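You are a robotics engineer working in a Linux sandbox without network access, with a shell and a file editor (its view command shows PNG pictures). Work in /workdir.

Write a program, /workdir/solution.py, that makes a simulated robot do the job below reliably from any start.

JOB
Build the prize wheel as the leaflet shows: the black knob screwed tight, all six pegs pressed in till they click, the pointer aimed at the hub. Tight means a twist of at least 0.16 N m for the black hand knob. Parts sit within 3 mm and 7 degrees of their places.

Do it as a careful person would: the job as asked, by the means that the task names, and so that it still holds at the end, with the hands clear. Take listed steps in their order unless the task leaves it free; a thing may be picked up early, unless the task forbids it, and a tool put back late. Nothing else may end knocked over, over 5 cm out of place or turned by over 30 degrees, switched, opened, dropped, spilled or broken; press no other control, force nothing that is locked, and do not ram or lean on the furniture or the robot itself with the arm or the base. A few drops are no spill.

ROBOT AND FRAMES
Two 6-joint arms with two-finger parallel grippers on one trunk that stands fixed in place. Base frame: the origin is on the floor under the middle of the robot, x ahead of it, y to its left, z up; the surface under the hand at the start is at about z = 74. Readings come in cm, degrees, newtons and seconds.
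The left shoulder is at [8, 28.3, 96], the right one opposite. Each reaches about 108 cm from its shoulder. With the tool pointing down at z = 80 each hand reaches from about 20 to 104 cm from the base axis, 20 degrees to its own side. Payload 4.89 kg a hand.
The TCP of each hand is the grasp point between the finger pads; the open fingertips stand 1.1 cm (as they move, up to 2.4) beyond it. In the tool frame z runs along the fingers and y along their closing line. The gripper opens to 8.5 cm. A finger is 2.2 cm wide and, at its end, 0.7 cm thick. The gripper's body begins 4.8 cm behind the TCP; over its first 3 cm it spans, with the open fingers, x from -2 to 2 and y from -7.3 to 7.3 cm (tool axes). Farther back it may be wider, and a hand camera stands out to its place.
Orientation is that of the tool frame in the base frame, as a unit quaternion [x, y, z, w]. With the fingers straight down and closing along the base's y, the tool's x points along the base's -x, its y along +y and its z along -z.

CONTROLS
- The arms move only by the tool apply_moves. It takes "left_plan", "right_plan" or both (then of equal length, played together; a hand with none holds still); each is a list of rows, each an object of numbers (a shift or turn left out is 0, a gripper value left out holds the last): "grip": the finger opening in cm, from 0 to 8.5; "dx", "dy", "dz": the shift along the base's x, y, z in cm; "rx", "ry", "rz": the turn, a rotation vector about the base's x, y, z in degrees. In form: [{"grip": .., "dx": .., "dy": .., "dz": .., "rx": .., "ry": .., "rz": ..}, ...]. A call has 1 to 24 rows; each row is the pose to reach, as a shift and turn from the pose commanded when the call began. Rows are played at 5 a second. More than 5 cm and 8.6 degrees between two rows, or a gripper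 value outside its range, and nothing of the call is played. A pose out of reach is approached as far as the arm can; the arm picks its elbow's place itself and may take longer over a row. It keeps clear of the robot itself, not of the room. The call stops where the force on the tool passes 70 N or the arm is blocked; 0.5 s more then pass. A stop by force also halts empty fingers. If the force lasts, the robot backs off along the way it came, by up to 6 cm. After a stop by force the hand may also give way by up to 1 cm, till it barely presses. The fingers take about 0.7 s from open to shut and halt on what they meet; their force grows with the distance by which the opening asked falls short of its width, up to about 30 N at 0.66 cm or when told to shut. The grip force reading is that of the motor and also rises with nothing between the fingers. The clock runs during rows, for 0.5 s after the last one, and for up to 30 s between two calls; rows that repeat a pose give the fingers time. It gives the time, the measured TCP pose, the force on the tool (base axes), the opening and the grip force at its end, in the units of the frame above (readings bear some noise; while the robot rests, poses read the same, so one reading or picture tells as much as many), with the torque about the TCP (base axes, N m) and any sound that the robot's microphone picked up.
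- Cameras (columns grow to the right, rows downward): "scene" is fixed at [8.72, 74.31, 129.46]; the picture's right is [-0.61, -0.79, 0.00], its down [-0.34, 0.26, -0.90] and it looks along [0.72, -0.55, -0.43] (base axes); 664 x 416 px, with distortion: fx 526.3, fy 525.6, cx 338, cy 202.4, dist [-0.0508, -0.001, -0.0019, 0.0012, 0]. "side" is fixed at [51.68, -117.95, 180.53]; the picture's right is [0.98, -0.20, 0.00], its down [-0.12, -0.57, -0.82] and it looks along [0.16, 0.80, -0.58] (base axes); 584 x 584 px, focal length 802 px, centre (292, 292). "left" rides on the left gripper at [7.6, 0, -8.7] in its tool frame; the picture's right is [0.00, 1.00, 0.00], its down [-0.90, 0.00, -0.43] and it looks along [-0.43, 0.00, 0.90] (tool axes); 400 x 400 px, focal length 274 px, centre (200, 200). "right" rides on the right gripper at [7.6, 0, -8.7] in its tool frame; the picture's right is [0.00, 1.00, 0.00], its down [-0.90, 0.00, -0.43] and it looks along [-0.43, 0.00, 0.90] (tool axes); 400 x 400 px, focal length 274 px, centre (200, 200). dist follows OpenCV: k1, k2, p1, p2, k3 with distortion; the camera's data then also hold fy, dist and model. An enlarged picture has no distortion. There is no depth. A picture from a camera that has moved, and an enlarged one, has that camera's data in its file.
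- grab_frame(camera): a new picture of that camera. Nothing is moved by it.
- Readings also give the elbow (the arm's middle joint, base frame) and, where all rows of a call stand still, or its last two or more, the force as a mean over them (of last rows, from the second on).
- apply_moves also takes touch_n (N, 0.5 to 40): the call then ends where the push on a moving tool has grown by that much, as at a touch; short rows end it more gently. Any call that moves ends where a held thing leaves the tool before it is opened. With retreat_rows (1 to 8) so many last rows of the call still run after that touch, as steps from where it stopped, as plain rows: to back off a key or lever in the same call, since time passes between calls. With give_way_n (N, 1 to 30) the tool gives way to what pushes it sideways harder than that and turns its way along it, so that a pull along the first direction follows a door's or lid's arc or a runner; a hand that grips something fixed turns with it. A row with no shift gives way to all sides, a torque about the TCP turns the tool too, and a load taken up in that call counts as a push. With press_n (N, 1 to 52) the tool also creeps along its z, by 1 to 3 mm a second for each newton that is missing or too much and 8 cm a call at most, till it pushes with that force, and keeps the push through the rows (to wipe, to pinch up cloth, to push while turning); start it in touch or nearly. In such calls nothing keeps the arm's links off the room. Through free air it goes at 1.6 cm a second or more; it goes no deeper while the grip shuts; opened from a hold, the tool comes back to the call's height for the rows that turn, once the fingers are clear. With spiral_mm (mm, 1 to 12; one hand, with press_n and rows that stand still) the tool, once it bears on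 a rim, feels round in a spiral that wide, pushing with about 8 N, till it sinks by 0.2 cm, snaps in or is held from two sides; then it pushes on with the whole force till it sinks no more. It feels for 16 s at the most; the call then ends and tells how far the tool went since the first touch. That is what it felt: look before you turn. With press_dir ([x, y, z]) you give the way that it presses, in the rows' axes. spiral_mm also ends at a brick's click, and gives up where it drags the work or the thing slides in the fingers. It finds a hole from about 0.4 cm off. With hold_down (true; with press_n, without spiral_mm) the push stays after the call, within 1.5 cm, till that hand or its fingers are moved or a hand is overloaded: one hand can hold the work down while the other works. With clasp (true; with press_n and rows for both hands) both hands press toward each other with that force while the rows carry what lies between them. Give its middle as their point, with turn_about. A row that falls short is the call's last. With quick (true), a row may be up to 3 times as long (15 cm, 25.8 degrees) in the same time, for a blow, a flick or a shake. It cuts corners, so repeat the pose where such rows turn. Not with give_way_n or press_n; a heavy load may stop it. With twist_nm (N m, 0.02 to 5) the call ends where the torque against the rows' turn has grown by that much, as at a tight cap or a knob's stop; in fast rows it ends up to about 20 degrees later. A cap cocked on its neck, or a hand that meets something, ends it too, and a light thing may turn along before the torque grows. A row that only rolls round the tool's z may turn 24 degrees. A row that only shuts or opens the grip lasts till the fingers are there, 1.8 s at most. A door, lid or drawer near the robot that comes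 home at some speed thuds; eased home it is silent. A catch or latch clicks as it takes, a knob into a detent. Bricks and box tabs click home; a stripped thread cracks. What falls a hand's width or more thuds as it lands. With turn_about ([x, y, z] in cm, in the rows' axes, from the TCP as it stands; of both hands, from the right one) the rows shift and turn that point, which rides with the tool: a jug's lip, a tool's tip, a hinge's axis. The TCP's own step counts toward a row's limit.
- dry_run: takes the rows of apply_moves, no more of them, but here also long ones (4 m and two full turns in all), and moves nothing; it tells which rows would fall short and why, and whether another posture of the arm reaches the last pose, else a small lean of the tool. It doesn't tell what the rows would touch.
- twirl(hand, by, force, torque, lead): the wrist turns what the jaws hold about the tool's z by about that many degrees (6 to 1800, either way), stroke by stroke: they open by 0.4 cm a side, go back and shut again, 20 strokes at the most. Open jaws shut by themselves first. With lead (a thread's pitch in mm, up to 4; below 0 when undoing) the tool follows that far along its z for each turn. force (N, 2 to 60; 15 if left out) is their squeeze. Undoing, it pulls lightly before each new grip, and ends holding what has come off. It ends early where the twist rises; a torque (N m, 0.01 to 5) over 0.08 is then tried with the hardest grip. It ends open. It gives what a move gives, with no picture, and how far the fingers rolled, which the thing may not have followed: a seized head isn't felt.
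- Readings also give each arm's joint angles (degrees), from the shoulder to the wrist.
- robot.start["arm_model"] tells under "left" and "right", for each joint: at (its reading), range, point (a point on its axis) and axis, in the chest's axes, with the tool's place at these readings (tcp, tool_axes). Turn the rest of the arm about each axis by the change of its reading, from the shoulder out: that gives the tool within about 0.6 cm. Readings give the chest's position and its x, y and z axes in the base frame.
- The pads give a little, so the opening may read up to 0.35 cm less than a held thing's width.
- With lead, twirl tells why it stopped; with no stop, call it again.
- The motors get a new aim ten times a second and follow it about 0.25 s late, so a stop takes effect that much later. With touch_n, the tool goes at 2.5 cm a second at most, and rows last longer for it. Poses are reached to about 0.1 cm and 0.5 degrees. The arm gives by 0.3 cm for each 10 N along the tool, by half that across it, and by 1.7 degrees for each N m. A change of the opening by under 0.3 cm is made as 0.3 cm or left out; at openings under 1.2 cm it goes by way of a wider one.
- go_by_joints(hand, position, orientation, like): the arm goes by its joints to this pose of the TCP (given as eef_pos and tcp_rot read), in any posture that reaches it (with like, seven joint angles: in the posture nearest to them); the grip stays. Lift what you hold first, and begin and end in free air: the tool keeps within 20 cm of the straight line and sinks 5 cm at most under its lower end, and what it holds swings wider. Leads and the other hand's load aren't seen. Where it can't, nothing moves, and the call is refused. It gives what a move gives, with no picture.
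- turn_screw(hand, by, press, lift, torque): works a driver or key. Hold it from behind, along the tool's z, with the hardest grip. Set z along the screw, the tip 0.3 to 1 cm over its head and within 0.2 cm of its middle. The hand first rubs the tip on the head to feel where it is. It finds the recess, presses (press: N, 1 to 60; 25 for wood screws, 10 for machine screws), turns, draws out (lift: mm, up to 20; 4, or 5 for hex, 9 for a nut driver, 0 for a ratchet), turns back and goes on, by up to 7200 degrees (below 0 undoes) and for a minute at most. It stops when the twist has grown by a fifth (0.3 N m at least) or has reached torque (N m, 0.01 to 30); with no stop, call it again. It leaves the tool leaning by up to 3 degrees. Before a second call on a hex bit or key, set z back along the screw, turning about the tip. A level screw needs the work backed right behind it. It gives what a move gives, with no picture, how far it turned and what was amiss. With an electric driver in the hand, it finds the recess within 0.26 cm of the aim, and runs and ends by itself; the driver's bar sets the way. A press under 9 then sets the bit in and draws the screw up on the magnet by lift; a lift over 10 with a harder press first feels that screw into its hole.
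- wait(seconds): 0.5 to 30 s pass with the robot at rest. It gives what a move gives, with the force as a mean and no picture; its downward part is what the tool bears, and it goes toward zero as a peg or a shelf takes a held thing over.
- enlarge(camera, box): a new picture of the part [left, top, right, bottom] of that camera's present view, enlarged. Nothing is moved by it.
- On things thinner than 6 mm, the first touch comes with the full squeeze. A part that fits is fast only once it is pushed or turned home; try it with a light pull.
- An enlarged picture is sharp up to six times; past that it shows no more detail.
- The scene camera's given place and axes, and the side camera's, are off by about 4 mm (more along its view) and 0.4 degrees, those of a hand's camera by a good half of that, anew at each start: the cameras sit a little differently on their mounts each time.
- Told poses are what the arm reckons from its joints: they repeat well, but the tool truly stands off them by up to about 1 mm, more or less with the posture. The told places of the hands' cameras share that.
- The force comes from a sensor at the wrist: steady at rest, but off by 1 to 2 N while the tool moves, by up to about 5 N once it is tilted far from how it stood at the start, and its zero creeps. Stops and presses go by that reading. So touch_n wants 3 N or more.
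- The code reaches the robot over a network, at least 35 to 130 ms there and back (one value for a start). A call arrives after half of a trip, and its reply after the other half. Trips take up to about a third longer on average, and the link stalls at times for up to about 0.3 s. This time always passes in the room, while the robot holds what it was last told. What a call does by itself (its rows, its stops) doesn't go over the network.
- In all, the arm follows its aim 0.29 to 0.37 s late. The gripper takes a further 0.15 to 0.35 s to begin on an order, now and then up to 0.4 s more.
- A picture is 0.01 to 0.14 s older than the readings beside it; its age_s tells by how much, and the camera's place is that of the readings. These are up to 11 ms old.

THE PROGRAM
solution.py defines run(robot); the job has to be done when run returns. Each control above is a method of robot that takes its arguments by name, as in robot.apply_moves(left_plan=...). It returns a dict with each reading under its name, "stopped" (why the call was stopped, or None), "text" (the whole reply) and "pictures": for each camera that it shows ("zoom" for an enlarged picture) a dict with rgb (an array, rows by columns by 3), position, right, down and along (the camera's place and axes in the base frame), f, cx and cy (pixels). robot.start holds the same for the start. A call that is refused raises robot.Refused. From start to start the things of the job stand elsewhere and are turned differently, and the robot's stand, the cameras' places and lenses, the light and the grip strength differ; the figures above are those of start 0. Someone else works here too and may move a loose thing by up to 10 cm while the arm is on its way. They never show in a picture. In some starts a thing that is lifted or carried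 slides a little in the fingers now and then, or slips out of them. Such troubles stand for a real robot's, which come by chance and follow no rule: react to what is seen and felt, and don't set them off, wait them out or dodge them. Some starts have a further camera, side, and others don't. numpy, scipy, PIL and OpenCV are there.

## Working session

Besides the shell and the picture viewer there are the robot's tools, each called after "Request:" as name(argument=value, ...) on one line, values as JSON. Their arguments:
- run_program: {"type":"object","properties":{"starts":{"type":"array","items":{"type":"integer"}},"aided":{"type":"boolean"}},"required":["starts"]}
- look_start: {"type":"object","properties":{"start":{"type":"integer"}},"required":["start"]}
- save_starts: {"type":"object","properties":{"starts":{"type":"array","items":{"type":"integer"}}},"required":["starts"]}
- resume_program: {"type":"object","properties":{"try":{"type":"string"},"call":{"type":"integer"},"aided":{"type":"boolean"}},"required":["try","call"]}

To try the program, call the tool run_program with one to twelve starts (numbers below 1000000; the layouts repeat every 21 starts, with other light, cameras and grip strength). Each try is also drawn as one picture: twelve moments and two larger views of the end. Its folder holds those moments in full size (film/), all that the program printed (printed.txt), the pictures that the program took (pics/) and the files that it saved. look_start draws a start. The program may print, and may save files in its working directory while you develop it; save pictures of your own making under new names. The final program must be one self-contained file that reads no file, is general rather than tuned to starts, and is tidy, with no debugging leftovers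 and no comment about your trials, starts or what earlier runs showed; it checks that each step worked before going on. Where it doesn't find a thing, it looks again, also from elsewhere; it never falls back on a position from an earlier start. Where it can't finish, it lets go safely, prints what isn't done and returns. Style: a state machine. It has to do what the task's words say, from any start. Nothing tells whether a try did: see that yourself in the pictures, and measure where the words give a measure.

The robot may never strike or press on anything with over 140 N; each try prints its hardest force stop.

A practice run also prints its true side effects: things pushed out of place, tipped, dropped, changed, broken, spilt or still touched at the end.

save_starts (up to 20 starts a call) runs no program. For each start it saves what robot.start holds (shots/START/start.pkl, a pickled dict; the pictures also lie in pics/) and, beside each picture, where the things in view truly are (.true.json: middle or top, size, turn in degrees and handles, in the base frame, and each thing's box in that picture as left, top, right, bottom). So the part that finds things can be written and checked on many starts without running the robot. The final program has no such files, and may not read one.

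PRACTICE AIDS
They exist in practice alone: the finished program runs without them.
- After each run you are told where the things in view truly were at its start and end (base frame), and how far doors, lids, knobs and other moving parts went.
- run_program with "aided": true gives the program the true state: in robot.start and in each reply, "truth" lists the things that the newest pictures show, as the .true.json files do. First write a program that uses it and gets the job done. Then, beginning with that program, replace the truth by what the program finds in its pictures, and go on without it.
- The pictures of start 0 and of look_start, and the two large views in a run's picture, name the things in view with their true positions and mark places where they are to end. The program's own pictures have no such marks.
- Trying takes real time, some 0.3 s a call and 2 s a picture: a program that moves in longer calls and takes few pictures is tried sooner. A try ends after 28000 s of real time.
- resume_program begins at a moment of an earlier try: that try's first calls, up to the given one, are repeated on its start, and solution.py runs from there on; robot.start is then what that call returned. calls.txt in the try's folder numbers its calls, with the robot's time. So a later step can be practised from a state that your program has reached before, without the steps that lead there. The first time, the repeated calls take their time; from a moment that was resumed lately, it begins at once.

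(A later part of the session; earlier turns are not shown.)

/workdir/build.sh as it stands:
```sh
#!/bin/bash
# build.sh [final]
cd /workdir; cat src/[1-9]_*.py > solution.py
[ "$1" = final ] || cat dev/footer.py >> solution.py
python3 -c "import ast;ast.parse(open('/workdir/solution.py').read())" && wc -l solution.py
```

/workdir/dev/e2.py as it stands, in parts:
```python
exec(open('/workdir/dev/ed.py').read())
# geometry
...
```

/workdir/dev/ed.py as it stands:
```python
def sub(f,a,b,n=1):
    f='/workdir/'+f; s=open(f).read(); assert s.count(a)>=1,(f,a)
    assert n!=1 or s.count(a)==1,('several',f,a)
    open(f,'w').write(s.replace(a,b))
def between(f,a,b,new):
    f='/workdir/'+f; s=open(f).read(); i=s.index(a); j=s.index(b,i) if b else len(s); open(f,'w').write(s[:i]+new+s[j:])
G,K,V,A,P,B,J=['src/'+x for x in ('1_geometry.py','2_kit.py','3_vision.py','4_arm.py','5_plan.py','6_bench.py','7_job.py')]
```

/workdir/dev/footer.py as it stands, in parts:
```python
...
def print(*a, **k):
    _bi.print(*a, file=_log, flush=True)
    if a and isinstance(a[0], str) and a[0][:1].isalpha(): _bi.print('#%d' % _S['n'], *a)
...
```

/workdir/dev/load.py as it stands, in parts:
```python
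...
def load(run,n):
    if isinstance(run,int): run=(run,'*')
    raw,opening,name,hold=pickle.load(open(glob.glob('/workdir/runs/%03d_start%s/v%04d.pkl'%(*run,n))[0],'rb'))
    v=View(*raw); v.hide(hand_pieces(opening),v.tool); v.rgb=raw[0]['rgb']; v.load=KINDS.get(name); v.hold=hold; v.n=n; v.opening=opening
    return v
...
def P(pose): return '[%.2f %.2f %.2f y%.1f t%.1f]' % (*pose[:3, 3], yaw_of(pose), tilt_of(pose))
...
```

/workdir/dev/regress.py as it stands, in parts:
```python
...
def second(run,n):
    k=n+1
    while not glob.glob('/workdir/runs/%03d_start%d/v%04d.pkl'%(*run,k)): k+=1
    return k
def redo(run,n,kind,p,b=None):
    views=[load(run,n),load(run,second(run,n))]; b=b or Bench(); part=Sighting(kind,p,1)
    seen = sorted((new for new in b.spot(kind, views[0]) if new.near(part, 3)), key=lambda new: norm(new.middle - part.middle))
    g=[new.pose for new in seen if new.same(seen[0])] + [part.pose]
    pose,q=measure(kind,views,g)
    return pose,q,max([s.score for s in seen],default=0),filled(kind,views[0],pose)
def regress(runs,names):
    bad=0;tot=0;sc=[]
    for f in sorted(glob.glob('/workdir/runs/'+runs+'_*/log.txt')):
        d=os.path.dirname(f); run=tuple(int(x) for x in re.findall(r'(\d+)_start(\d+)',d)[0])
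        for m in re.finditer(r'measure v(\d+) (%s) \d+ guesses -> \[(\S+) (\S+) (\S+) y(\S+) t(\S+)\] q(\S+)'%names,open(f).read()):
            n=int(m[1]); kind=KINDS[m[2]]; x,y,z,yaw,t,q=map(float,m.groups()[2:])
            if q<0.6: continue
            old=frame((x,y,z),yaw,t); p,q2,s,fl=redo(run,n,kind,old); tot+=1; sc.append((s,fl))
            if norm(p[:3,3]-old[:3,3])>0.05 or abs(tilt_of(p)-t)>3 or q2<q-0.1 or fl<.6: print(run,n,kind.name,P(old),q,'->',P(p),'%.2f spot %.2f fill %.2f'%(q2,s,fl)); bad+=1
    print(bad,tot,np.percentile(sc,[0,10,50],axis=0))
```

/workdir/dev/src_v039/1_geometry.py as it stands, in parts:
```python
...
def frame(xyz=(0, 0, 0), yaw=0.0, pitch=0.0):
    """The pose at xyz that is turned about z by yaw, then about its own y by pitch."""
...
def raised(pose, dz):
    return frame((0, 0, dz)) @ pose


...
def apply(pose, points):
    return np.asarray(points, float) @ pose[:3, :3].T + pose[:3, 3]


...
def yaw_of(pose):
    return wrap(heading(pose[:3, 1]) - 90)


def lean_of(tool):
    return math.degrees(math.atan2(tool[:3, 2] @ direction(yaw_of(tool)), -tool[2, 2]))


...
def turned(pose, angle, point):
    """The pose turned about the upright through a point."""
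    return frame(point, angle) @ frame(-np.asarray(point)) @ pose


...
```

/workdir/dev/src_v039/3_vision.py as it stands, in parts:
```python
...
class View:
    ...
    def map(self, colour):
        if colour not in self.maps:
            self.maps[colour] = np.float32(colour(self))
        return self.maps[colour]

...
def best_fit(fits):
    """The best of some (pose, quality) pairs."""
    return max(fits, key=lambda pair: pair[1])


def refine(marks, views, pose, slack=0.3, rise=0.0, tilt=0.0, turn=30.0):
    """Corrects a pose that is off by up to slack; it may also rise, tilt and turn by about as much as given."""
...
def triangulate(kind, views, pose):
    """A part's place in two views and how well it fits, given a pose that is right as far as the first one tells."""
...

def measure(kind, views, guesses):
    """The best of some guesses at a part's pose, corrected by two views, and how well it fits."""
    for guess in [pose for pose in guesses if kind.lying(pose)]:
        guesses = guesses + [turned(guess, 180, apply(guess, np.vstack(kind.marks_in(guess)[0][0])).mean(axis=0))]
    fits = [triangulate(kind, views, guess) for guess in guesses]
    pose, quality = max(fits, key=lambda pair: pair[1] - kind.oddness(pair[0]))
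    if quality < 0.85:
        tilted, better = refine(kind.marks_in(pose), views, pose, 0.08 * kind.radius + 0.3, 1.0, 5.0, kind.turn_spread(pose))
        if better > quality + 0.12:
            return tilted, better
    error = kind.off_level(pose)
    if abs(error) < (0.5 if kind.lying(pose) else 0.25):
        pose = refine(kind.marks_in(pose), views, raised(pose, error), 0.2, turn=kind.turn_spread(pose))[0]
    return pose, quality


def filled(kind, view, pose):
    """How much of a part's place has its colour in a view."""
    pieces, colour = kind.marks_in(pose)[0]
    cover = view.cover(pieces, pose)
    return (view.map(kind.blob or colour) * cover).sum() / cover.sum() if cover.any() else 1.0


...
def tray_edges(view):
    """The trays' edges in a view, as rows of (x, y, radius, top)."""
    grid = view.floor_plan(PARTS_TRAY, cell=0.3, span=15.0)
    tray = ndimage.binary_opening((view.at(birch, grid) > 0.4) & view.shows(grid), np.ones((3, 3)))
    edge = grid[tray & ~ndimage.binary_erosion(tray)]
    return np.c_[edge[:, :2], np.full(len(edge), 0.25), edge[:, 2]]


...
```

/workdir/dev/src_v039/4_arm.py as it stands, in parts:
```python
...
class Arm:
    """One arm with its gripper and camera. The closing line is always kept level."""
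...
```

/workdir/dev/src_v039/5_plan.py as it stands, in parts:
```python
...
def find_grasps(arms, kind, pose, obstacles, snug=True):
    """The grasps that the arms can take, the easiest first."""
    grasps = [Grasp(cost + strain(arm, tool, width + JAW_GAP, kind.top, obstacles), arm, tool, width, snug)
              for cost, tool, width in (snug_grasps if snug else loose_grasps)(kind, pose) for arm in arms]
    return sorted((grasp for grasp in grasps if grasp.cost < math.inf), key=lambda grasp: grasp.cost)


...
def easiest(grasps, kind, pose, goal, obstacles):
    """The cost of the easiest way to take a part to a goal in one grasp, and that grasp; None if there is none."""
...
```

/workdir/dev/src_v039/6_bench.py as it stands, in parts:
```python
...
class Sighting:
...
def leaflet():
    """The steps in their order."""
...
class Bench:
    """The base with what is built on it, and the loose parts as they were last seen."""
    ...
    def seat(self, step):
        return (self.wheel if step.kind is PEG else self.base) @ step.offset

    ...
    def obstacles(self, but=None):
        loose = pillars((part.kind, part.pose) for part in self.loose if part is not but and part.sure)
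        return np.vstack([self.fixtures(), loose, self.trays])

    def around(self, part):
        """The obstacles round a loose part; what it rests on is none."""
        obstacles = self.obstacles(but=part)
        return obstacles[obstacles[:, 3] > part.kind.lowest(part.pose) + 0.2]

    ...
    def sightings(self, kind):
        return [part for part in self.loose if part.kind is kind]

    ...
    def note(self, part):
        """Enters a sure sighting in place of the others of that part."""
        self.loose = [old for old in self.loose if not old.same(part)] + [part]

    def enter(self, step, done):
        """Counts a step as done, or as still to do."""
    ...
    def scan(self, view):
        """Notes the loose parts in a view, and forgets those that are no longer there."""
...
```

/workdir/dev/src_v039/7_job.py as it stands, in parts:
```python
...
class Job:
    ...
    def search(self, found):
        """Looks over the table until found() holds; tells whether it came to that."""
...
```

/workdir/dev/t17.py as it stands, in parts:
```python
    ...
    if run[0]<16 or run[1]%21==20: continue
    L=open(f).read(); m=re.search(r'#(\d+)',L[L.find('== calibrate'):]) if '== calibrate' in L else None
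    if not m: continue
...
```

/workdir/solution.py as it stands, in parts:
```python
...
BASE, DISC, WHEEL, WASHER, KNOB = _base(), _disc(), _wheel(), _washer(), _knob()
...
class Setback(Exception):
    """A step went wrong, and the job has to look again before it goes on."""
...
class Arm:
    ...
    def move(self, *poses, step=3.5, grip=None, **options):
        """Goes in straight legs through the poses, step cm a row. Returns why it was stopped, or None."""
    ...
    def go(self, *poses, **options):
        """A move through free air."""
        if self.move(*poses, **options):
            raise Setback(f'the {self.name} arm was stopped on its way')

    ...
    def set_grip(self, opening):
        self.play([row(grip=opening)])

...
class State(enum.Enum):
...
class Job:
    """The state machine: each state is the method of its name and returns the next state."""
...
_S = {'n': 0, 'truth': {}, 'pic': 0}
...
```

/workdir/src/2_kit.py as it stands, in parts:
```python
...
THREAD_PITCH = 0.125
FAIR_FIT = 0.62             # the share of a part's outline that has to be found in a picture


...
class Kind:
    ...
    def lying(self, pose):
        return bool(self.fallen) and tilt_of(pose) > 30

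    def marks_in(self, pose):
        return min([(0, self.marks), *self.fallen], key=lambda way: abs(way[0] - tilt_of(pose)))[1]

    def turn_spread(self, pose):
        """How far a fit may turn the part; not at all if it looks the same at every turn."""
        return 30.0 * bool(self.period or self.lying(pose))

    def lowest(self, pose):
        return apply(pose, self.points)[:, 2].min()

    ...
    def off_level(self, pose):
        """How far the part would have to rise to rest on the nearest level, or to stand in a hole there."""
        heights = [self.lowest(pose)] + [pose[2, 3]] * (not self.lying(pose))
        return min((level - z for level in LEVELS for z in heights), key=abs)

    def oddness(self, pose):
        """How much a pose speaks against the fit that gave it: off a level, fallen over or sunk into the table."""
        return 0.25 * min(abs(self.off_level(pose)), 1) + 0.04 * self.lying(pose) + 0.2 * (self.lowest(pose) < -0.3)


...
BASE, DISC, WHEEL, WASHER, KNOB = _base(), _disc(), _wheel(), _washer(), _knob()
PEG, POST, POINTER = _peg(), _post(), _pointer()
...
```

```bash
cd /workdir && cat > /tmp/b.py <<'E'
exec(open('/workdir/dev/regress.py').read())
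# survey views: best washer sighting with the new attitudes
n_ly=0;tot=0
for f in sorted(glob.glob('/workdir/runs/03[3489]_*/log.txt')):
    d=os.path.dirname(f); run=tuple(int(x) for x in re.findall(r'(\d+)_start(\d+)',d)[0])
    txt=open(f).read(); txt=txt[:txt.index('== calibrate')]
    last=max(int(x) for x in re.findall(r'#(\d+)',txt))+1
    b=Bench()
    for g in sorted(glob.glob(d+'/v*.pkl')):
        n=int(g[-8:-4])
        if n>last: break
        b.todo=[s for s in leaflet() if s.kind is WASHER]; b.base=frame()
        b.scan(load(run,n))
    tot+=1
    s=sorted(b.sightings(WASHER),key=lambda s:-s.score)
    print(run,[(P(x.pose),'%.2f'%x.score) for x in s])
E
time python3 /tmp/b.py
```

```text
(33, 36) [('[88.62 -21.53 2.05 y0.0 t0.0]', '0.83'), ('[99.35 10.81 3.45 y-40.0 t90.0]', '0.69'), ('[77.56 57.50 3.12 y90.0 t50.0]', '0.59')]
(33, 39) [('[88.12 -11.29 2.05 y0.0 t0.0]', '0.77')]
(33, 40) [('[83.57 -21.31 2.05 y0.0 t0.0]', '0.82'), ('[103.48 8.83 2.05 y0.0 t0.0]', '0.73'), ('[101.90 28.78 2.05 y0.0 t0.0]', '0.61'), ('[72.68 60.24 0.00 y0.0 t0.0]', '0.61')]
(34, 42) [('[88.18 -11.62 2.05 y0.0 t0.0]', '0.78')]
(34, 43) [('[88.74 -16.78 2.05 y0.0 t0.0]', '0.82')]
(34, 44) [('[88.54 -11.46 2.05 y0.0 t0.0]', '0.76'), ('[104.16 8.37 3.45 y140.0 t90.0]', '0.63')]
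(34, 45) [('[88.46 -26.04 2.05 y0.0 t0.0]', '0.82'), ('[68.35 51.57 1.07 y0.0 t50.0]', '0.66'), ('[77.16 53.93 1.40 y-120.0 t90.0]', '0.59'), ('[74.85 28.99 3.12 y30.0 t50.0]', '0.49')]
(34, 46) [('[83.62 -21.44 2.05 y0.0 t0.0]', '0.85'), ('[101.78 2.81 2.05 y0.0 t0.0]', '0.76'), ('[104.20 23.28 3.45 y150.0 t90.0]', '0.48')]
(34, 47) [('[77.73 59.59 1.40 y-80.0 t90.0]', '0.53'), ('[87.97 -19.88 3.45 y-90.0 t90.0]', '0.53')]
(34, 48) [('[83.67 -26.58 2.05 y0.0 t0.0]', '0.84'), ('[103.66 -0.14 3.12 y-70.0 t50.0]', '0.71'), ('[63.70 52.17 1.07 y-170.0 t50.0]', '0.67'), ('[72.18 52.85 3.12 y80.0 t50.0]', '0.56')]
(34, 49) [('[87.34 -26.03 3.45 y-20.0 t90.0]', '0.74'), ('[68.33 52.38 1.07 y0.0 t50.0]', '0.67'), ('[76.67 53.50 3.45 y-120.0 t90.0]', '0.58')]
(34, 50) [('[93.58 -13.92 2.05 y0.0 t0.0]', '0.80'), ('[82.68 47.10 3.12 y60.0 t50.0]', '0.56')]
(34, 51) [('[88.70 -21.15 2.05 y0.0 t0.0]', '0.80'), ('[86.12 41.24 3.45 y10.0 t90.0]', '0.53'), ('[77.82 59.94 1.40 y-70.0 t90.0]', '0.48')]
(34, 52) [('[86.83 38.48 2.05 y0.0 t0.0]', '0.67'), ('[86.98 -11.69 3.45 y-130.0 t90.0]', '0.60')]
(34, 53) [('[93.56 -11.47 2.05 y0.0 t0.0]', '0.80')]
(38, 76) [('[93.65 -16.64 2.05 y0.0 t0.0]', '0.75')]
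(38, 77) [('[103.07 -3.71 3.45 y170.0 t90.0]', '0.70'), ('[78.00 57.99 3.12 y110.0 t50.0]', '0.61'), ('[87.49 -22.49 3.45 y130.0 t90.0]', '0.52')]
(38, 78) [('[99.65 10.62 3.45 y140.0 t90.0]', '0.68'), ('[87.38 -20.06 3.12 y40.0 t50.0]', '0.54'), ('[77.66 59.30 1.40 y-80.0 t90.0]', '0.52')]
(38, 79) [('[88.36 -11.07 2.05 y0.0 t0.0]', '0.80')]
(38, 80) [('[93.12 -21.31 2.05 y0.0 t0.0]', '0.79'), ('[73.38 56.77 1.07 y-20.0 t50.0]', '0.65'), ('[85.82 37.95 3.12 y10.0 t50.0]', '0.57')]
(38, 81) [('[88.57 -11.46 2.05 y0.0 t0.0]', '0.78')]
(38, 82) [('[83.45 -21.67 2.05 y0.0 t0.0]', '0.83'), ('[103.09 9.01 2.05 y0.0 t0.0]', '0.73'), ('[101.45 29.23 2.05 y0.0 t0.0]', '0.61'), ('[72.85 59.91 1.40 y-60.0 t90.0]', '0.55')]
(38, 84) [('[87.64 -11.84 3.45 y20.0 t90.0]', '0.78')]
(38, 85) [('[88.52 -16.54 2.05 y0.0 t0.0]', '0.80')]
(38, 86) [('[89.04 -11.52 2.05 y0.0 t0.0]', '0.81')]
(38, 87) [('[88.55 -25.74 2.05 y0.0 t0.0]', '0.81'), ('[68.68 52.14 1.07 y170.0 t50.0]', '0.64'), ('[74.92 29.58 3.12 y10.0 t50.0]', '0.58')]
(38, 88) [('[83.50 -21.40 2.05 y0.0 t0.0]', '0.85'), ('[101.74 2.85 2.05 y0.0 t0.0]', '0.72')]
(39, 89) [('[88.54 -21.58 2.05 y0.0 t0.0]', '0.75'), ('[104.30 -3.11 3.45 y160.0 t90.0]', '0.64'), ('[77.80 59.79 1.40 y-70.0 t90.0]', '0.54')]
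(39, 90) [('[83.80 -26.74 2.05 y0.0 t0.0]', '0.88'), ('[103.66 -0.95 3.45 y-30.0 t90.0]', '0.70'), ('[63.65 51.73 1.07 y20.0 t50.0]', '0.64'), ('[72.07 52.55 3.12 y80.0 t50.0]', '0.53')]
(39, 91) [('[88.57 -26.67 2.05 y0.0 t0.0]', '0.85'), ('[68.07 52.20 1.07 y0.0 t50.0]', '0.66'), ('[76.97 54.56 1.40 y-130.0 t90.0]', '0.55')]
(39, 92) [('[93.20 -14.22 2.05 y0.0 t0.0]', '0.80'), ('[83.01 46.95 3.12 y50.0 t50.0]', '0.48')]
(39, 93) [('[88.16 -21.52 3.45 y170.0 t90.0]', '0.74'), ('[77.71 59.25 1.40 y-80.0 t90.0]', '0.50')]
(39, 94) [('[87.30 -11.61 3.45 y150.0 t90.0]', '0.59')]
(39, 95) [('[93.98 -11.33 2.05 y0.0 t0.0]', '0.81')]
(39, 96) [('[88.69 -11.64 2.05 y0.0 t0.0]', '0.80')]
real	0m26.152s
user	0m25.743s
sys	0m0.464s
```

```bash
cd /workdir && cp dev/src_v039/*.py src/ && cat > /tmp/e.py <<'E'
exec(open('/workdir/dev/ed.py').read())
between(V,"def measure(kind, views, guesses):","def filled(",'''def leaning(kind, views, guess):
    """The best fit of a flat round part that leans steeply on something, whichever way."""
    middle = apply(guess, kind.waist)
    starts = [frame(middle, yaw, 55) @ frame(-np.array(kind.waist)) for yaw in range(0, 360, 45)]
    return best_fit(refine(kind.marks, views, triangulate(kind, views, start)[0], 0.3, 1.0, 5.0) for start in starts)


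def measure(kind, views, guesses):
    """The best of some guesses at a part's pose, corrected by two views, and how well it fits."""
    for guess in [pose for pose in guesses if kind.lying(pose)]:
        guesses = guesses + [turned(guess, 180, apply(guess, np.vstack(kind.marks_in(guess)[0][0])).mean(axis=0))]
    fits = [triangulate(kind, views, guess) for guess in guesses]
    pose, quality = max(fits, key=lambda pair: pair[1] - kind.oddness(pair[0]))
    if quality < CLOSE_FIT:
        tilted, better = refine(kind.marks_in(pose), views, pose, 0.08 * kind.radius + 0.3, 1.0, 5.0, kind.turn_spread(pose))
        if kind is WASHER and better < CLOSE_FIT and (steep := leaning(kind, views, guesses[0]))[1] > CLOSE_FIT:
            tilted, better = steep
        if better > quality + 0.12:
            return tilted, better
    error = kind.off_level(pose)
    if abs(error) < (0.5 if kind.lying(pose) else 0.25):
        pose = refine(kind.marks_in(pose), views, raised(pose, error), 0.2, turn=kind.turn_spread(pose))[0]
    return pose, quality


''')
sub(K,"FAIR_FIT = 0.62             # the share of a part's outline that has to be found in a picture\n",
"FAIR_FIT, CLOSE_FIT = 0.62, 0.85        # shares of a part's outline that are found in a picture\n")
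E
python3 /tmp/e.py; cat > /tmp/a.py <<'E'
exec(open('/workdir/dev/regress.py').read())
for f in sorted(glob.glob('/workdir/runs/03[3-9]_*/log.txt')):
    d=os.path.dirname(f); run=tuple(int(x) for x in re.findall(r'(\d+)_start(\d+)',d)[0])
    for m in re.finditer(r'measure v(\d+) (washer) \d+ guesses -> \[(\S+) (\S+) (\S+) y(\S+) t(\S+)\] q(\S+)',open(f).read()):
        n=int(m[1]); x,y,z,yaw,t,q=map(float,m.groups()[2:])
        if q>=0.85 and t<1: continue
        old=frame((x,y,z)); t0=time.time(); p,q2,s,fl=redo(run,n,WASHER,old); dt=time.time()-t0
        views=[load(run,n),load(run,second(run,n))]
        l,ql=leaning(WASHER,views,old)
        print(run,n,P(frame((x,y,z),yaw,t)),q,'->',P(p),'%.2f fill %.2f low %.2f  (leaning q %.2f) %.1fs'%(q2,fl,WASHER.lowest(p),ql,dt),flush=True)
E
time python3 /tmp/a.py
```

```text
(35, 55) 133 [89.64 -7.57 1.01 y17.4 t57.7] 0.62 -> [89.85 -7.35 1.10 y-177.6 t55.0] 0.98 fill 0.86 low -0.05  (leaning q 0.98) 1.7s
(35, 55) 146 [89.83 -7.34 1.12 y-0.1 t55.1] 0.98 -> [89.83 -7.34 1.12 y151.2 t55.1] 0.98 fill 0.85 low -0.02  (leaning q 0.98) 1.5s
(35, 57) 126 [99.66 11.48 3.80 y0.0 t0.0] 0.23 -> [99.66 11.48 3.80 y-0.0 t0.0] 0.24 fill 0.60 low 3.80  (leaning q 0.33) 1.5s
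(35, 57) 176 [83.93 -2.09 2.05 y0.0 t0.0] 0.68 -> [83.93 -2.09 2.05 y-0.0 t0.0] 0.68 fill 0.63 low 2.05  (leaning q 0.70) 1.4s
(35, 57) 209 [83.93 -2.10 2.05 y0.0 t0.0] 0.82 -> [83.93 -2.10 2.05 y-0.0 t0.0] 0.82 fill 0.80 low 2.05  (leaning q 0.82) 1.5s
(35, 57) 242 [83.93 -2.08 2.05 y0.0 t0.0] 0.68 -> [83.93 -2.08 2.05 y0.0 t0.0] 0.68 fill 0.63 low 2.05  (leaning q 0.70) 1.4s
(35, 57) 275 [83.92 -2.11 2.05 y0.0 t0.0] 0.81 -> [83.92 -2.11 2.05 y-0.0 t0.0] 0.81 fill 0.80 low 2.05  (leaning q 0.82) 1.5s
(35, 57) 308 [83.94 -2.08 2.05 y0.0 t0.0] 0.68 -> [83.94 -2.08 2.05 y-0.0 t0.0] 0.68 fill 0.63 low 2.05  (leaning q 0.70) 1.4s
(35, 57) 341 [83.91 -2.11 2.05 y0.0 t0.0] 0.81 -> [83.91 -2.11 2.05 y-0.0 t0.0] 0.81 fill 0.80 low 2.05  (leaning q 0.82) 1.5s
(35, 58) 145 [88.27 -2.61 3.34 y6.0 t73.8] 0.94 -> [88.27 -2.61 3.34 y6.0 t73.8] 0.94 fill 0.87 low 2.00  (leaning q 0.94) 0.3s
(35, 58) 184 [88.77 -1.84 1.91 y-0.1 t8.0] 0.37 -> [88.74 -1.71 2.05 y-0.0 t0.0] 0.34 fill 0.36 low 2.05  (leaning q 0.39) 1.4s
(35, 58) 212 [68.79 72.21 -0.16 y-1.6 t21.0] 0.56 -> [68.79 72.21 -0.16 y-1.6 t21.0] 0.56 fill 0.72 low -0.66  (leaning q 0.27) 1.5s
(35, 58) 217 [68.79 66.77 -0.18 y-1.8 t21.4] 0.56 -> [68.79 66.77 -0.18 y-1.8 t21.4] 0.56 fill 0.73 low -0.69  (leaning q 0.45) 1.5s
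(35, 58) 262 [87.01 21.87 5.43 y0.0 t0.0] 0.27 -> [87.06 20.90 8.47 y-0.0 t0.0] 0.07 fill 0.01 low 8.47  (leaning q 0.12) 1.4s
(35, 58) 284 [88.55 -2.77 2.84 y-10.4 t46.1] 0.63 -> [88.31 -2.59 3.27 y-92.2 t73.5] 0.94 fill 0.87 low 1.93  (leaning q 0.94) 1.6s
(35, 58) 323 [88.77 -1.85 1.84 y-0.1 t7.6] 0.39 -> [88.73 -1.69 2.05 y-0.0 t0.0] 0.36 fill 0.38 low 2.05  (leaning q 0.37) 1.3s
(35, 58) 351 [68.76 72.25 -0.02 y-1.6 t21.3] 0.52 -> [68.76 72.25 -0.02 y-1.6 t21.3] 0.52 fill 0.72 low -0.53  (leaning q 0.37) 1.6s
(35, 58) 356 [68.78 66.77 -0.19 y-1.9 t21.4] 0.56 -> [68.78 66.77 -0.19 y-1.9 t21.4] 0.56 fill 0.73 low -0.70  (leaning q 0.44) 1.5s
(35, 58) 418 [88.46 -2.80 2.95 y-10.6 t46.7] 0.63 -> [88.28 -2.58 3.26 y-114.4 t73.4] 0.96 fill 0.86 low 1.92  (leaning q 0.96) 1.6s
(35, 58) 457 [88.78 -1.85 1.83 y-0.1 t9.3] 0.38 -> [88.63 -1.55 2.30 y0.0 t0.0] 0.37 fill 0.41 low 2.30  (leaning q 0.42) 1.6s
(35, 58) 485 [68.77 72.22 -0.13 y-1.4 t20.2] 0.55 -> [68.77 72.22 -0.13 y-1.4 t20.2] 0.55 fill 0.71 low -0.62  (leaning q 0.37) 1.5s
(35, 58) 490 [68.79 66.77 -0.15 y-1.9 t21.5] 0.57 -> [68.79 66.77 -0.15 y-1.9 t21.5] 0.57 fill 0.73 low -0.67  (leaning q 0.46) 1.5s
(37, 73) 162 [68.58 74.07 -3.59 y0.0 t0.0] 0.51 -> [68.58 74.07 -3.59 y-0.0 t0.0] 0.51 fill 0.34 low -3.59  (leaning q 0.50) 1.5s
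(37, 73) 167 [68.72 68.60 -3.55 y0.0 t0.0] 0.53 -> [68.72 68.60 -3.55 y-0.0 t0.0] 0.53 fill 0.34 low -3.55  (leaning q 0.53) 1.5s
(37, 73) 235 [68.72 72.73 -0.28 y1.4 t19.1] 0.49 -> [68.72 72.73 -0.28 y1.4 t19.1] 0.49 fill 0.68 low -0.74  (leaning q 0.29) 1.5s
(37, 73) 240 [68.75 67.27 -0.34 y1.0 t17.4] 0.51 -> [68.75 67.27 -0.34 y1.0 t17.3] 0.51 fill 0.69 low -0.76  (leaning q 0.50) 1.5s
(37, 73) 309 [66.94 73.44 -3.59 y0.0 t0.0] 0.51 -> [66.94 73.44 -3.59 y0.0 t0.0] 0.51 fill 0.34 low -3.59  (leaning q 0.42) 1.5s
(37, 73) 314 [67.14 67.97 -3.44 y0.0 t0.0] 0.45 -> [67.14 67.97 -3.44 y0.0 t0.0] 0.45 fill 0.36 low -3.44  (leaning q 0.45) 1.5s
(37, 73) 382 [68.56 72.77 0.79 y-3.8 t28.9] 0.46 -> [68.78 72.51 0.93 y4.6 t31.6] 0.38 fill 0.58 low 0.19  (leaning q 0.36) 1.5s
(37, 73) 387 [68.74 66.85 -0.30 y-2.3 t22.6] 0.55 -> [68.74 66.85 -0.30 y-2.3 t22.6] 0.55 fill 0.71 low -0.84  (leaning q 0.49) 1.4s
(39, 90) 154 [81.28 -0.75 2.05 y0.0 t0.0] 0.73 -> [81.28 -0.75 2.05 y-0.0 t0.0] 0.73 fill 0.65 low 2.05  (leaning q 0.72) 1.4s
(39, 90) 175 [80.25 -1.26 2.05 y0.0 t0.0] 0.83 -> [80.25 -1.26 2.05 y-0.0 t0.0] 0.83 fill 0.52 low 2.05  (leaning q 0.83) 1.4s
(39, 91) 146 [84.81 -17.50 0.53 y3.7 t28.9] 0.59 -> [84.87 -17.31 1.18 y146.0 t56.0] 0.96 fill 0.83 low 0.02  (leaning q 0.96) 1.4s
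(39, 91) 154 [68.72 51.71 -0.18 y-1.9 t21.5] 0.54 -> [68.72 51.71 -0.18 y-1.9 t21.5] 0.54 fill 0.74 low -0.69  (leaning q 0.36) 1.4s
(39, 91) 159 [68.72 57.23 -0.20 y-2.0 t21.5] 0.55 -> [68.72 57.23 -0.20 y-2.0 t21.5] 0.55 fill 0.73 low -0.72  (leaning q 0.51) 1.4s
(39, 91) 164 [77.33 54.66 0.00 y0.0 t0.0] 0.32 -> [77.33 54.66 0.00 y-0.0 t0.0] 0.30 fill 0.24 low 0.00  (leaning q 0.45) 1.3s
(39, 91) 186 [84.36 -17.23 1.55 y0.0 t0.0] 0.48 -> [84.87 -17.33 1.12 y56.8 t55.9] 0.98 fill 0.83 low -0.04  (leaning q 0.98) 1.4s
(39, 91) 229 [84.79 -17.03 0.46 y-7.8 t40.7] 0.6 -> [84.87 -17.36 1.17 y158.9 t55.6] 0.97 fill 0.86 low 0.01  (leaning q 0.97) 1.5s
(39, 91) 238 [68.46 52.39 -0.27 y-1.0 t17.1] 0.52 -> [68.46 52.39 -0.27 y-1.0 t17.1] 0.52 fill 0.71 low -0.68  (leaning q 0.38) 1.4s
(39, 91) 243 [68.43 57.86 -0.23 y-0.6 t17.3] 0.53 -> [68.43 57.86 -0.23 y-0.6 t17.3] 0.53 fill 0.70 low -0.65  (leaning q 0.40) 1.5s
(39, 91) 248 [77.25 54.68 0.52 y0.0 t0.0] 0.35 -> [77.25 54.68 0.52 y-0.0 t0.0] 0.35 fill 0.29 low 0.52  (leaning q 0.45) 1.4s
(39, 91) 270 [84.35 -17.42 1.55 y0.0 t0.0] 0.46 -> [84.88 -17.32 1.13 y167.3 t55.7] 0.97 fill 0.86 low -0.03  (leaning q 0.97) 1.5s
(39, 91) 314 [84.67 -17.34 1.03 y1.1 t17.3] 0.72 -> [84.89 -17.32 1.07 y48.5 t55.6] 1.00 fill 0.83 low -0.08  (leaning q 1.00) 1.4s
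(39, 91) 336 [84.28 -17.60 2.44 y-3.1 t45.8] 0.49 -> [84.86 -17.33 1.12 y175.8 t55.8] 0.98 fill 0.86 low -0.04  (leaning q 0.98) 1.5s
(39, 91) 345 [68.46 52.36 -0.24 y-0.5 t16.4] 0.51 -> [68.46 52.36 -0.24 y-0.5 t16.4] 0.52 fill 0.70 low -0.63  (leaning q 0.38) 1.5s
(39, 91) 350 [68.40 57.87 -0.29 y-0.7 t17.1] 0.53 -> [68.40 57.87 -0.29 y-0.7 t17.1] 0.53 fill 0.70 low -0.70  (leaning q 0.38) 1.6s
(39, 91) 355 [77.68 53.92 2.97 y-4.0 t30.9] 0.38 -> [77.54 54.13 2.58 y0.0 t0.0] 0.29 fill 0.84 low 2.58  (leaning q 0.36) 1.4s
(39, 91) 397 [84.66 -17.37 1.05 y1.1 t17.6] 0.71 -> [84.88 -17.35 1.09 y43.4 t55.7] 1.00 fill 0.83 low -0.07  (leaning q 1.00) 1.5s
real	2m9.718s
user	2m9.678s
sys	0m0.140s
```

```bash
cd /workdir && ls dev/*.py dev/*.sh; cat > /tmp/a.py <<'E'
exec(open('/workdir/dev/regress.py').read())
import pickle
class R: pass
r=R(); r.start=pickle.load(open(glob.glob('/workdir/shots/*/start.pkl')[0],'rb'))
arms=[Arm(r,'left'),Arm(r,'right')]
def T(pose): return '[%.2f %.2f %.2f y%.1f l%.1f]' % (*pose[:3, 3], yaw_of(pose), lean_of(pose))
for run,n,w,base in (((39,91),146,149,frame((80.64,0.9,0),-96.3)),((35,55),133,None,None),((35,58),145,None,None)):
    txt=open('/workdir/runs/%03d_start%d/log.txt'%run).read()
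    m=re.search(r'measure v%d washer \d+ guesses -> \[(\S+) (\S+) (\S+)'%n,txt)
    p,q,s,f=redo(run,n,WASHER,frame(tuple(map(float,m.groups()))))
    m=re.findall(r'off_cloth q\S+ .*\n\s+-> \[(\S+) (\S+) (\S+) y(\S+)',txt[:m.start()])[-1]
    b=Bench(); b.base=frame(tuple(map(float,m[:3])),float(m[3]))
    for st in b.todo[:2]: b.enter(st,True)
    v=load(run,second(run,second(run,n))); b.scan(v); b.trays=tray_edges(v)
    part=Sighting(WASHER,p,1); b.note(part)
    print(run,P(p),q,len(b.trays),[(s.kind.name,P(s.pose)) for s in b.loose if s.sure and s.kind is not PEG])
    for snug in (True,False):
        gs=find_grasps(arms,WASHER,p,b.around(part),snug)
        print(' snug',snug,len(gs),[(g.arm.name,T(g.tool),round(g.cost,1),round(g.width,2)) for g in gs[:3]])
        if snug:
            c,g=easiest(gs,WASHER,p,b.seat(b.todo[0]),b.obstacles(but=part)); print('  direct',c,g and T(g.tool))
E
python3 /tmp/a.py
```

```text
dev/base.py
dev/brief.py
dev/drops.py
dev/e1.py
dev/e2.py
dev/e3.py
dev/e4.py
dev/e5.py
dev/e6.py
dev/ed.py
dev/exp_drop.py
dev/exp_force.py
dev/exp_press.py
dev/exp_wheel.py
dev/footer.py
dev/holds.py
dev/hues.py
dev/hues2.py
dev/knobforce.py
dev/knobturn.py
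dev/load.py
dev/mkdrop.sh
dev/mont.py
dev/reach.py
dev/regress.py
dev/sheet.py
dev/sol_keep.py
dev/t1.py
dev/t10.py
dev/t11.py
dev/t12.py
dev/t13.py
dev/t14.py
dev/t15.py
dev/t16.py
dev/t17.py
dev/t18.py
dev/t19.py
dev/t2.py
dev/t20.py
dev/t21.py
dev/t22.py
dev/t23.py
dev/t24.py
dev/t25.py
dev/t26.py
dev/t27.py
dev/t28.py
dev/t29.py
dev/t3.py
dev/t30.py
dev/t4.py
dev/t5.py
dev/t6.py
dev/t7.py
dev/t8.py
dev/t9.py
dev/vis.py
(39, 91) [84.87 -17.31 1.18 y146.0 t56.0] 0.96428573 373 [('post', '[88.48 -16.25 2.05 y0.0 t0.0]'), ('pointer', '[88.52 -21.47 2.05 y0.0 t0.0]'), ('washer', '[84.87 -17.31 1.18 y146.0 t56.0]')]
 snug True 11 [('right', '[82.95 -17.32 2.81 y0.1 l36.0]', np.float64(11.1), 2.8), ('left', '[82.95 -17.32 2.81 y0.1 l36.0]', np.float64(11.3), 2.8), ('right', '[83.00 -17.32 2.87 y0.1 l31.0]', np.float64(12.4), 2.8)]
  direct 13.882148290319618 [82.95 -17.32 2.81 y0.1 l36.0]
 snug False 3 [('right', '[83.86 -17.26 2.84 y-4.0 l0.0]', np.float64(11.0), np.float64(2.82)), ('right', '[83.12 -17.21 2.95 y-4.0 l30.0]', np.float64(14.0), np.float64(2.82)), ('left', '[83.12 -17.21 2.95 y-4.0 l30.0]', np.float64(14.1), np.float64(2.82))]
(35, 55) [89.85 -7.35 1.10 y-177.6 t55.0] 0.97894734 396 [('knob', '[79.90 -1.12 0.00 y0.0 t0.0]'), ('post', '[93.49 -6.23 2.05 y0.0 t0.0]'), ('washer', '[89.85 -7.35 1.10 y-177.6 t55.0]')]
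 snug True 6 [('right', '[87.96 -7.34 2.76 y-0.3 l35.0]', np.float64(11.7), 2.8), ('left', '[87.96 -7.34 2.76 y-0.3 l35.0]', np.float64(11.7), 2.8), ('right', '[88.01 -7.34 2.82 y-0.3 l30.0]', np.float64(13.0), 2.8)]
  direct 14.24022124658537 [87.96 -7.34 2.76 y-0.3 l35.0]
 snug False 0 []
(35, 58) [88.27 -2.61 3.34 y6.0 t73.8] 0.9383106 234 [('knob', '[73.68 20.82 0.00 y20.0 t0.0]'), ('post', '[88.22 -1.50 2.05 y20.0 t0.0]'), ('pointer', '[88.52 -6.55 2.05 y0.0 t0.0]'), ('washer', '[88.27 -2.61 3.34 y6.0 t73.8]')]
 snug True 0 []
  direct inf None
 snug False 66 [('left', '[88.21 -2.45 5.07 y-84.0 l15.0]', np.float64(7.6), np.float64(2.84)), ('right', '[88.30 -3.25 5.07 y96.0 l15.0]', np.float64(7.8), np.float64(2.84)), ('right', '[88.26 -2.85 4.93 y96.0 l0.0]', np.float64(8.0), np.float64(2.84))]
```

```bash
cd /workdir && cat > dev/exp_lean.py <<'E'

# ---- experiment: let the washer go over its tray's edge
import random as _rnd
_aim2 = Job.aim
def _lean(self):
    arm, kind = self.arm, self.step.kind
    if kind is not WASHER or _S.get('leaned'): return _aim2(self)
    _S['leaned'] = True
    arm.go(frame((-_rnd.uniform(3.2, 3.8), 0, 0)) @ arm.aim, step=0.6)
    arm.move(raised(arm.aim, -0.6), step=0.3, touch_n=4)
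    print('LEAN at', (arm.pose @ arm.hold)[:3, 3])
    arm.load = None; arm.set_grip(5.5); arm.go(raised(arm.aim, 4))
    raise Setback('let go on purpose')
Job.aim = _lean
_choose2 = Job.choose
Job.choose = lambda self: State.LEAVE if self.bench.todo[0].kind is KNOB else _choose2(self)
E
./build.sh && cat dev/exp_lean.py >> solution.py
```

```text
1935 solution.py
```

Request:
run_program(starts=[89,91,92,94,95], aided=true)

```text
start 89: the program ran to its end; ended at 234 s after 134 calls; force stops 0; side effects: none; picture: runs/040_start89/film.png
truly, at the start (base frame, cm): walnut wheel base middle [86.5, 4.4, 77.6], turned -98.0 degrees; white bearing disc middle [66.7, 32.5, 74.4], turned -134.0 degrees; rainbow wheel middle [87.5, 37.0, 75.4], turned -136.0 degrees; thick brass washer middle [88.5, -21.5, 76.3], turned -90.0 degrees; square pointer post middle [88.5, -11.3, 77.3], turned -90.0 degrees; red pointer middle [88.1, -16.5, 76.6], turned 0.0 degrees; white wheel peg middle [71.2, -13.4, 76.2], turned -90.0 degrees; white wheel peg middle [75.8, -13.4, 76.2], turned -90.0 degrees; white wheel peg middle [71.2, -18.0, 76.2], turned -90.0 degrees; white wheel peg middle [75.8, -18.0, 76.2], turned -90.0 degrees; white wheel peg middle [71.2, -22.6, 76.2], turned -90.0 degrees; white wheel peg middle [75.8, -22.6, 76.2], turned -90.0 degrees; black hand knob middle [68.3, 4.4, 75.3], turned 140.0 degrees
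truly, at the end (base frame, cm): walnut wheel base middle [86.5, 4.4, 77.6], turned -98.0 degrees; white bearing disc middle [86.8, 6.3, 76.4], turned -142.0 degrees; rainbow wheel middle [86.8, 6.3, 78.2], turned -98.0 degrees; thick brass washer middle [86.7, 6.3, 79.8], turned -69.0 degrees; square pointer post middle [88.5, -11.3, 77.3], turned -90.0 degrees; red pointer middle [88.1, -16.5, 76.6], turned 0.0 degrees; white wheel peg middle [71.2, -13.4, 76.2], turned -90.0 degrees; white wheel peg middle [75.8, -13.4, 76.2], turned -90.0 degrees; white wheel peg middle [71.2, -18.0, 76.2], turned -90.0 degrees; white wheel peg middle [75.8, -18.0, 76.2], turned -90.0 degrees; white wheel peg middle [71.2, -22.6, 76.2], turned -90.0 degrees; white wheel peg middle [75.8, -22.6, 76.2], turned -90.0 degrees; black hand knob middle [68.3, 4.4, 75.3], turned 140.0 degrees; gold ball finial middle [68.5, 57.0, 75.1], turned -90.0 degrees; gold ball finial middle [68.5, 62.5, 75.1], turned -90.0 degrees; candy chalkboard middle [68.5, 71.3, 78.4], turned -90.0 degrees
#99 LEAN at [ 85.15 -21.5    2.03]
#101 aim: let go on purpose
#132 not done: knob, peg, peg, peg, peg, peg, peg, post, pointer

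start 91: the program ran to its end; ended at 227 s after 139 calls; force stops 0; side effects: none; picture: runs/040_start91/film.png
truly, at the start (base frame, cm): walnut wheel base middle [80.5, -1.0, 77.6], turned -96.0 degrees; white bearing disc middle [74.6, 37.6, 74.4], turned -179.0 degrees; rainbow wheel middle [91.2, 30.7, 75.4], turned -140.0 degrees; thick brass washer middle [88.5, -26.5, 76.3], turned -90.0 degrees; square pointer post middle [88.5, -16.3, 77.3], turned -90.0 degrees; red pointer middle [88.1, -21.5, 76.6], turned 0.0 degrees; white wheel peg middle [71.2, -18.4, 76.2], turned -90.0 degrees; white wheel peg middle [75.8, -18.4, 76.2], turned -90.0 degrees; white wheel peg middle [71.2, -23.0, 76.2], turned -90.0 degrees; white wheel peg middle [75.8, -23.0, 76.2], turned -90.0 degrees; white wheel peg middle [71.2, -27.6, 76.2], turned -90.0 degrees; white wheel peg middle [75.8, -27.6, 76.2], turned -90.0 degrees; black hand knob middle [65.0, -5.4, 75.3], turned -46.0 degrees
truly, at the end (base frame, cm): walnut wheel base middle [80.5, -1.0, 77.6], turned -96.0 degrees; white bearing disc middle [80.7, 0.9, 76.4], turned 145.0 degrees; rainbow wheel middle [80.7, 0.9, 78.2], turned -96.0 degrees; thick brass washer middle [80.7, 0.9, 79.8], turned -147.0 degrees; square pointer post middle [88.5, -16.3, 77.3], turned -90.0 degrees; red pointer middle [88.1, -21.5, 76.6], turned 0.0 degrees; white wheel peg middle [71.2, -18.4, 76.2], turned -90.0 degrees; white wheel peg middle [75.8, -18.4, 76.2], turned -90.0 degrees; white wheel peg middle [71.2, -23.0, 76.2], turned -90.0 degrees; white wheel peg middle [75.8, -23.0, 76.2], turned -90.0 degrees; white wheel peg middle [71.2, -27.6, 76.2], turned -90.0 degrees; white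 wheel peg middle [75.8, -27.6, 76.2], turned -90.0 degrees; black hand knob middle [65.0, -5.4, 75.3], turned -46.0 degrees; gold ball finial middle [68.5, 52.0, 75.1], turned -90.0 degrees; gold ball finial middle [68.5, 57.5, 75.1], turned -90.0 degrees; candy chalkboard middle [68.5, 66.3, 78.4], turned -90.0 degrees
#98 LEAN at [ 84.75 -26.51   2.13]
#100 aim: let go on purpose
#137 not done: knob, peg, peg, peg, peg, peg, peg, post, pointer

start 92: the program ran to its end; ended at 272 s after 157 calls; force stops 0; side effects: none; picture: runs/040_start92/film.png
truly, at the start (base frame, cm): walnut wheel base middle [89.5, 21.3, 77.6], turned -80.0 degrees; white bearing disc middle [71.4, 18.0, 74.4], turned 125.0 degrees; rainbow wheel middle [84.5, 49.1, 75.4], turned 56.0 degrees; thick brass washer middle [93.1, -14.3, 76.3], turned 127.0 degrees; square pointer post middle [93.5, -1.3, 77.3], turned -90.0 degrees; red pointer middle [93.5, -5.6, 76.6], turned -3.0 degrees; white wheel peg middle [76.2, -3.4, 76.2], turned -90.0 degrees; white wheel peg middle [80.8, -3.4, 76.2], turned -90.0 degrees; white wheel peg middle [76.2, -8.0, 76.2], turned -90.0 degrees; white wheel peg middle [80.8, -8.0, 76.2], turned -90.0 degrees; white wheel peg middle [76.2, -12.6, 76.2], turned -90.0 degrees; white wheel peg middle [80.8, -12.6, 76.2], turned -90.0 degrees; black hand knob middle [84.2, 2.4, 75.3], turned 13.0 degrees
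truly, at the end (base frame, cm): walnut wheel base middle [89.5, 21.3, 77.6], turned -80.0 degrees; white bearing disc middle [89.2, 23.2, 76.4], turned 135.0 degrees; rainbow wheel middle [89.2, 23.2, 78.2], turned -80.0 degrees; thick brass washer middle [89.2, 23.2, 79.8], turned 153.0 degrees; square pointer post middle [93.5, -1.3, 77.3], turned -90.0 degrees; red pointer middle [93.5, -5.6, 76.6], turned -3.0 degrees; white wheel peg middle [76.2, -3.4, 76.2], turned -90.0 degrees; white wheel peg middle [80.8, -3.4, 76.2], turned -90.0 degrees; white wheel peg middle [76.2, -8.0, 76.2], turned -90.0 degrees; white wheel peg middle [80.8, -8.0, 76.2], turned -90.0 degrees; white wheel peg middle [76.2, -12.6, 76.2], turned -90.0 degrees; white wheel peg middle [80.8, -12.6, 76.2], turned -90.0 degrees; black hand knob middle [84.2, 2.4, 75.3], turned 13.0 degrees; gold ball finial middle [73.5, 67.0, 75.1], turned -90.0 degrees
#123 LEAN at [67.33 12.98  0.17]
#125 aim: let go on purpose
#155 not done: knob, peg, peg, peg, peg, peg, peg, post, pointer

start 94: the program ran to its end; ended at 265 s after 147 calls; force stops 0; side effects: none; picture: runs/040_start94/film.png
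truly, at the start (base frame, cm): walnut wheel base middle [83.4, 14.1, 77.6], turned 14.0 degrees; white bearing disc middle [68.9, 42.3, 74.4], turned -13.0 degrees; rainbow wheel middle [84.0, 38.9, 75.4], turned 81.0 degrees; thick brass washer middle [88.5, -11.5, 76.3], turned -90.0 degrees; square pointer post middle [88.5, -1.3, 77.3], turned -90.0 degrees; red pointer middle [88.2, -6.2, 76.6], turned -2.0 degrees; white wheel peg middle [71.2, -3.4, 76.2], turned -90.0 degrees; white wheel peg middle [75.8, -3.4, 76.2], turned -90.0 degrees; white wheel peg middle [71.2, -8.0, 76.2], turned -90.0 degrees; white wheel peg middle [75.8, -8.0, 76.2], turned -90.0 degrees; white wheel peg middle [71.2, -12.6, 76.2], turned -90.0 degrees; white wheel peg middle [75.8, -12.6, 76.2], turned -90.0 degrees; black hand knob middle [63.7, 5.8, 75.3], turned -144.0 degrees
truly, at the end (base frame, cm): walnut wheel base middle [83.4, 14.1, 77.6], turned 14.0 degrees; white bearing disc middle [81.5, 13.6, 76.4], turned -43.0 degrees; rainbow wheel middle [81.6, 13.6, 78.2], turned 14.0 degrees; thick brass washer middle [81.6, 13.6, 79.8], turned -74.0 degrees; square pointer post middle [88.5, -1.3, 77.3], turned -90.0 degrees; red pointer middle [88.2, -6.2, 76.6], turned -2.0 degrees; white wheel peg middle [71.2, -3.4, 76.2], turned -90.0 degrees; white wheel peg middle [75.8, -3.4, 76.2], turned -90.0 degrees; white wheel peg middle [71.2, -8.0, 76.2], turned -90.0 degrees; white wheel peg middle [75.8, -8.0, 76.2], turned -90.0 degrees; white wheel peg middle [71.2, -12.6, 76.2], turned -90.0 degrees; white wheel peg middle [75.8, -12.6, 76.2], turned -90.0 degrees; black hand knob middle [63.7, 5.8, 75.3], turned -144.0 degrees; gold ball finial middle [68.5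, 67.0, 75.1], turned -90.0 degrees; gold ball finial middle [68.5, 72.5, 75.1], turned -90.0 degrees
#107 LEAN at [ 85.34 -11.42   2.26]
#109 aim: let go on purpose
#145 not done: knob, peg, peg, peg, peg, peg, peg, post, pointer

start 95: the program ran to its end; ended at 281 s after 156 calls; force stops 0; side effects: none; picture: runs/040_start95/film.png
truly, at the start (base frame, cm): walnut wheel base middle [90.3, 20.7, 77.6], turned -95.0 degrees; white bearing disc middle [71.7, 25.0, 74.4], turned -13.0 degrees; rainbow wheel middle [91.0, 51.9, 75.4], turned -28.0 degrees; thick brass washer middle [93.5, -11.5, 76.3], turned -90.0 degrees; square pointer post middle [93.5, -1.3, 77.3], turned -90.0 degrees; red pointer middle [93.1, -6.9, 76.6], turned 4.0 degrees; white wheel peg middle [76.2, -3.4, 76.2], turned -90.0 degrees; white wheel peg middle [80.8, -3.4, 76.2], turned -90.0 degrees; white wheel peg middle [76.2, -8.0, 76.2], turned -90.0 degrees; white wheel peg middle [80.8, -8.0, 76.2], turned -90.0 degrees; white wheel peg middle [76.2, -12.6, 76.2], turned -90.0 degrees; white wheel peg middle [80.8, -12.6, 76.2], turned -90.0 degrees; black hand knob middle [69.0, 4.4, 75.3], turned -15.0 degrees
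truly, at the end (base frame, cm): walnut wheel base middle [90.3, 20.7, 77.6], turned -95.0 degrees; white bearing disc middle [90.4, 22.5, 76.4], turned -18.0 degrees; rainbow wheel middle [90.5, 22.5, 78.2], turned -95.0 degrees; thick brass washer middle [90.5, 22.6, 79.8], turned -110.0 degrees; square pointer post middle [93.5, -1.3, 77.3], turned -90.0 degrees; red pointer middle [93.1, -6.9, 76.6], turned 4.0 degrees; white wheel peg middle [76.2, -3.4, 76.2], turned -90.0 degrees; white wheel peg middle [80.8, -3.4, 76.2], turned -90.0 degrees; white wheel peg middle [76.2, -8.0, 76.2], turned -90.0 degrees; white wheel peg middle [80.8, -8.0, 76.2], turned -90.0 degrees; white wheel peg middle [76.2, -12.6, 76.2], turned -90.0 degrees; white wheel peg middle [80.8, -12.6, 76.2], turned -90.0 degrees; black hand knob middle [69.0, 4.4, 75.3], turned -15.0 degrees; gold ball finial middle [73.5, 67.0, 75.1], turned -90.0 degrees
#122 LEAN at [66.89 11.75  0.26]
#124 aim: let go on purpose
#154 not done: knob, peg, peg, peg, peg, peg, peg, post, pointer
```

```bash
cd /workdir && for s in 89 91 92 94 95; do echo == $s; sed -n '/^LEAN/,$p' runs/040_start$s/log.txt | grep -E "measure v|grasp|gap|STOP" | cut -c1-170; done
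```

```text
== 89
      measure v113 washer 2 guesses -> [83.05 -21.53 0.00 y-0.0 t0.0] q0.89
   grasp right [82.78 -21.53 2.46 y-0.0 l10.0] 3.4 True False
      gap -0.02
== 91
      measure v112 washer 2 guesses -> [84.98 -26.49 1.20 y175.6 t60.1] q0.96
   grasp right [83.09 -26.49 2.85 y-0.0 l30.1] 15.1 True False
   #126 t202 r {'touch_n': 5} [80.91 0.50 8.20 y-57.4 l-30.2] F[1.2 1.9 1.8] T[-0.24, 0.1, 0.08] o2.81 STOP stopped in row 12 (right hand): touch 
      gap 0.12
      gap 0.11
      gap 0.11
      gap 0.11
      gap 0.10
      gap 0.10
== 92
      measure v137 washer 2 guesses -> [67.33 12.95 -0.00 y-0.0 t0.0] q0.98
   grasp left [67.33 12.95 2.35 y-15.0 l0.0] 0.0 True False
      gap -0.03
== 94
      measure v124 washer 2 guesses -> [83.04 -11.49 -0.00 y0.0 t0.0] q0.94
   grasp right [82.79 -11.56 2.46 y15.0 l10.0] 5.0 True False
      gap -0.02
== 95
      measure v136 washer 2 guesses -> [66.89 11.75 0.00 y-0.0 t0.0] q0.93
   grasp left [66.89 11.75 2.35 y-15.0 l-0.0] 0.0 True False
      gap -0.02
```

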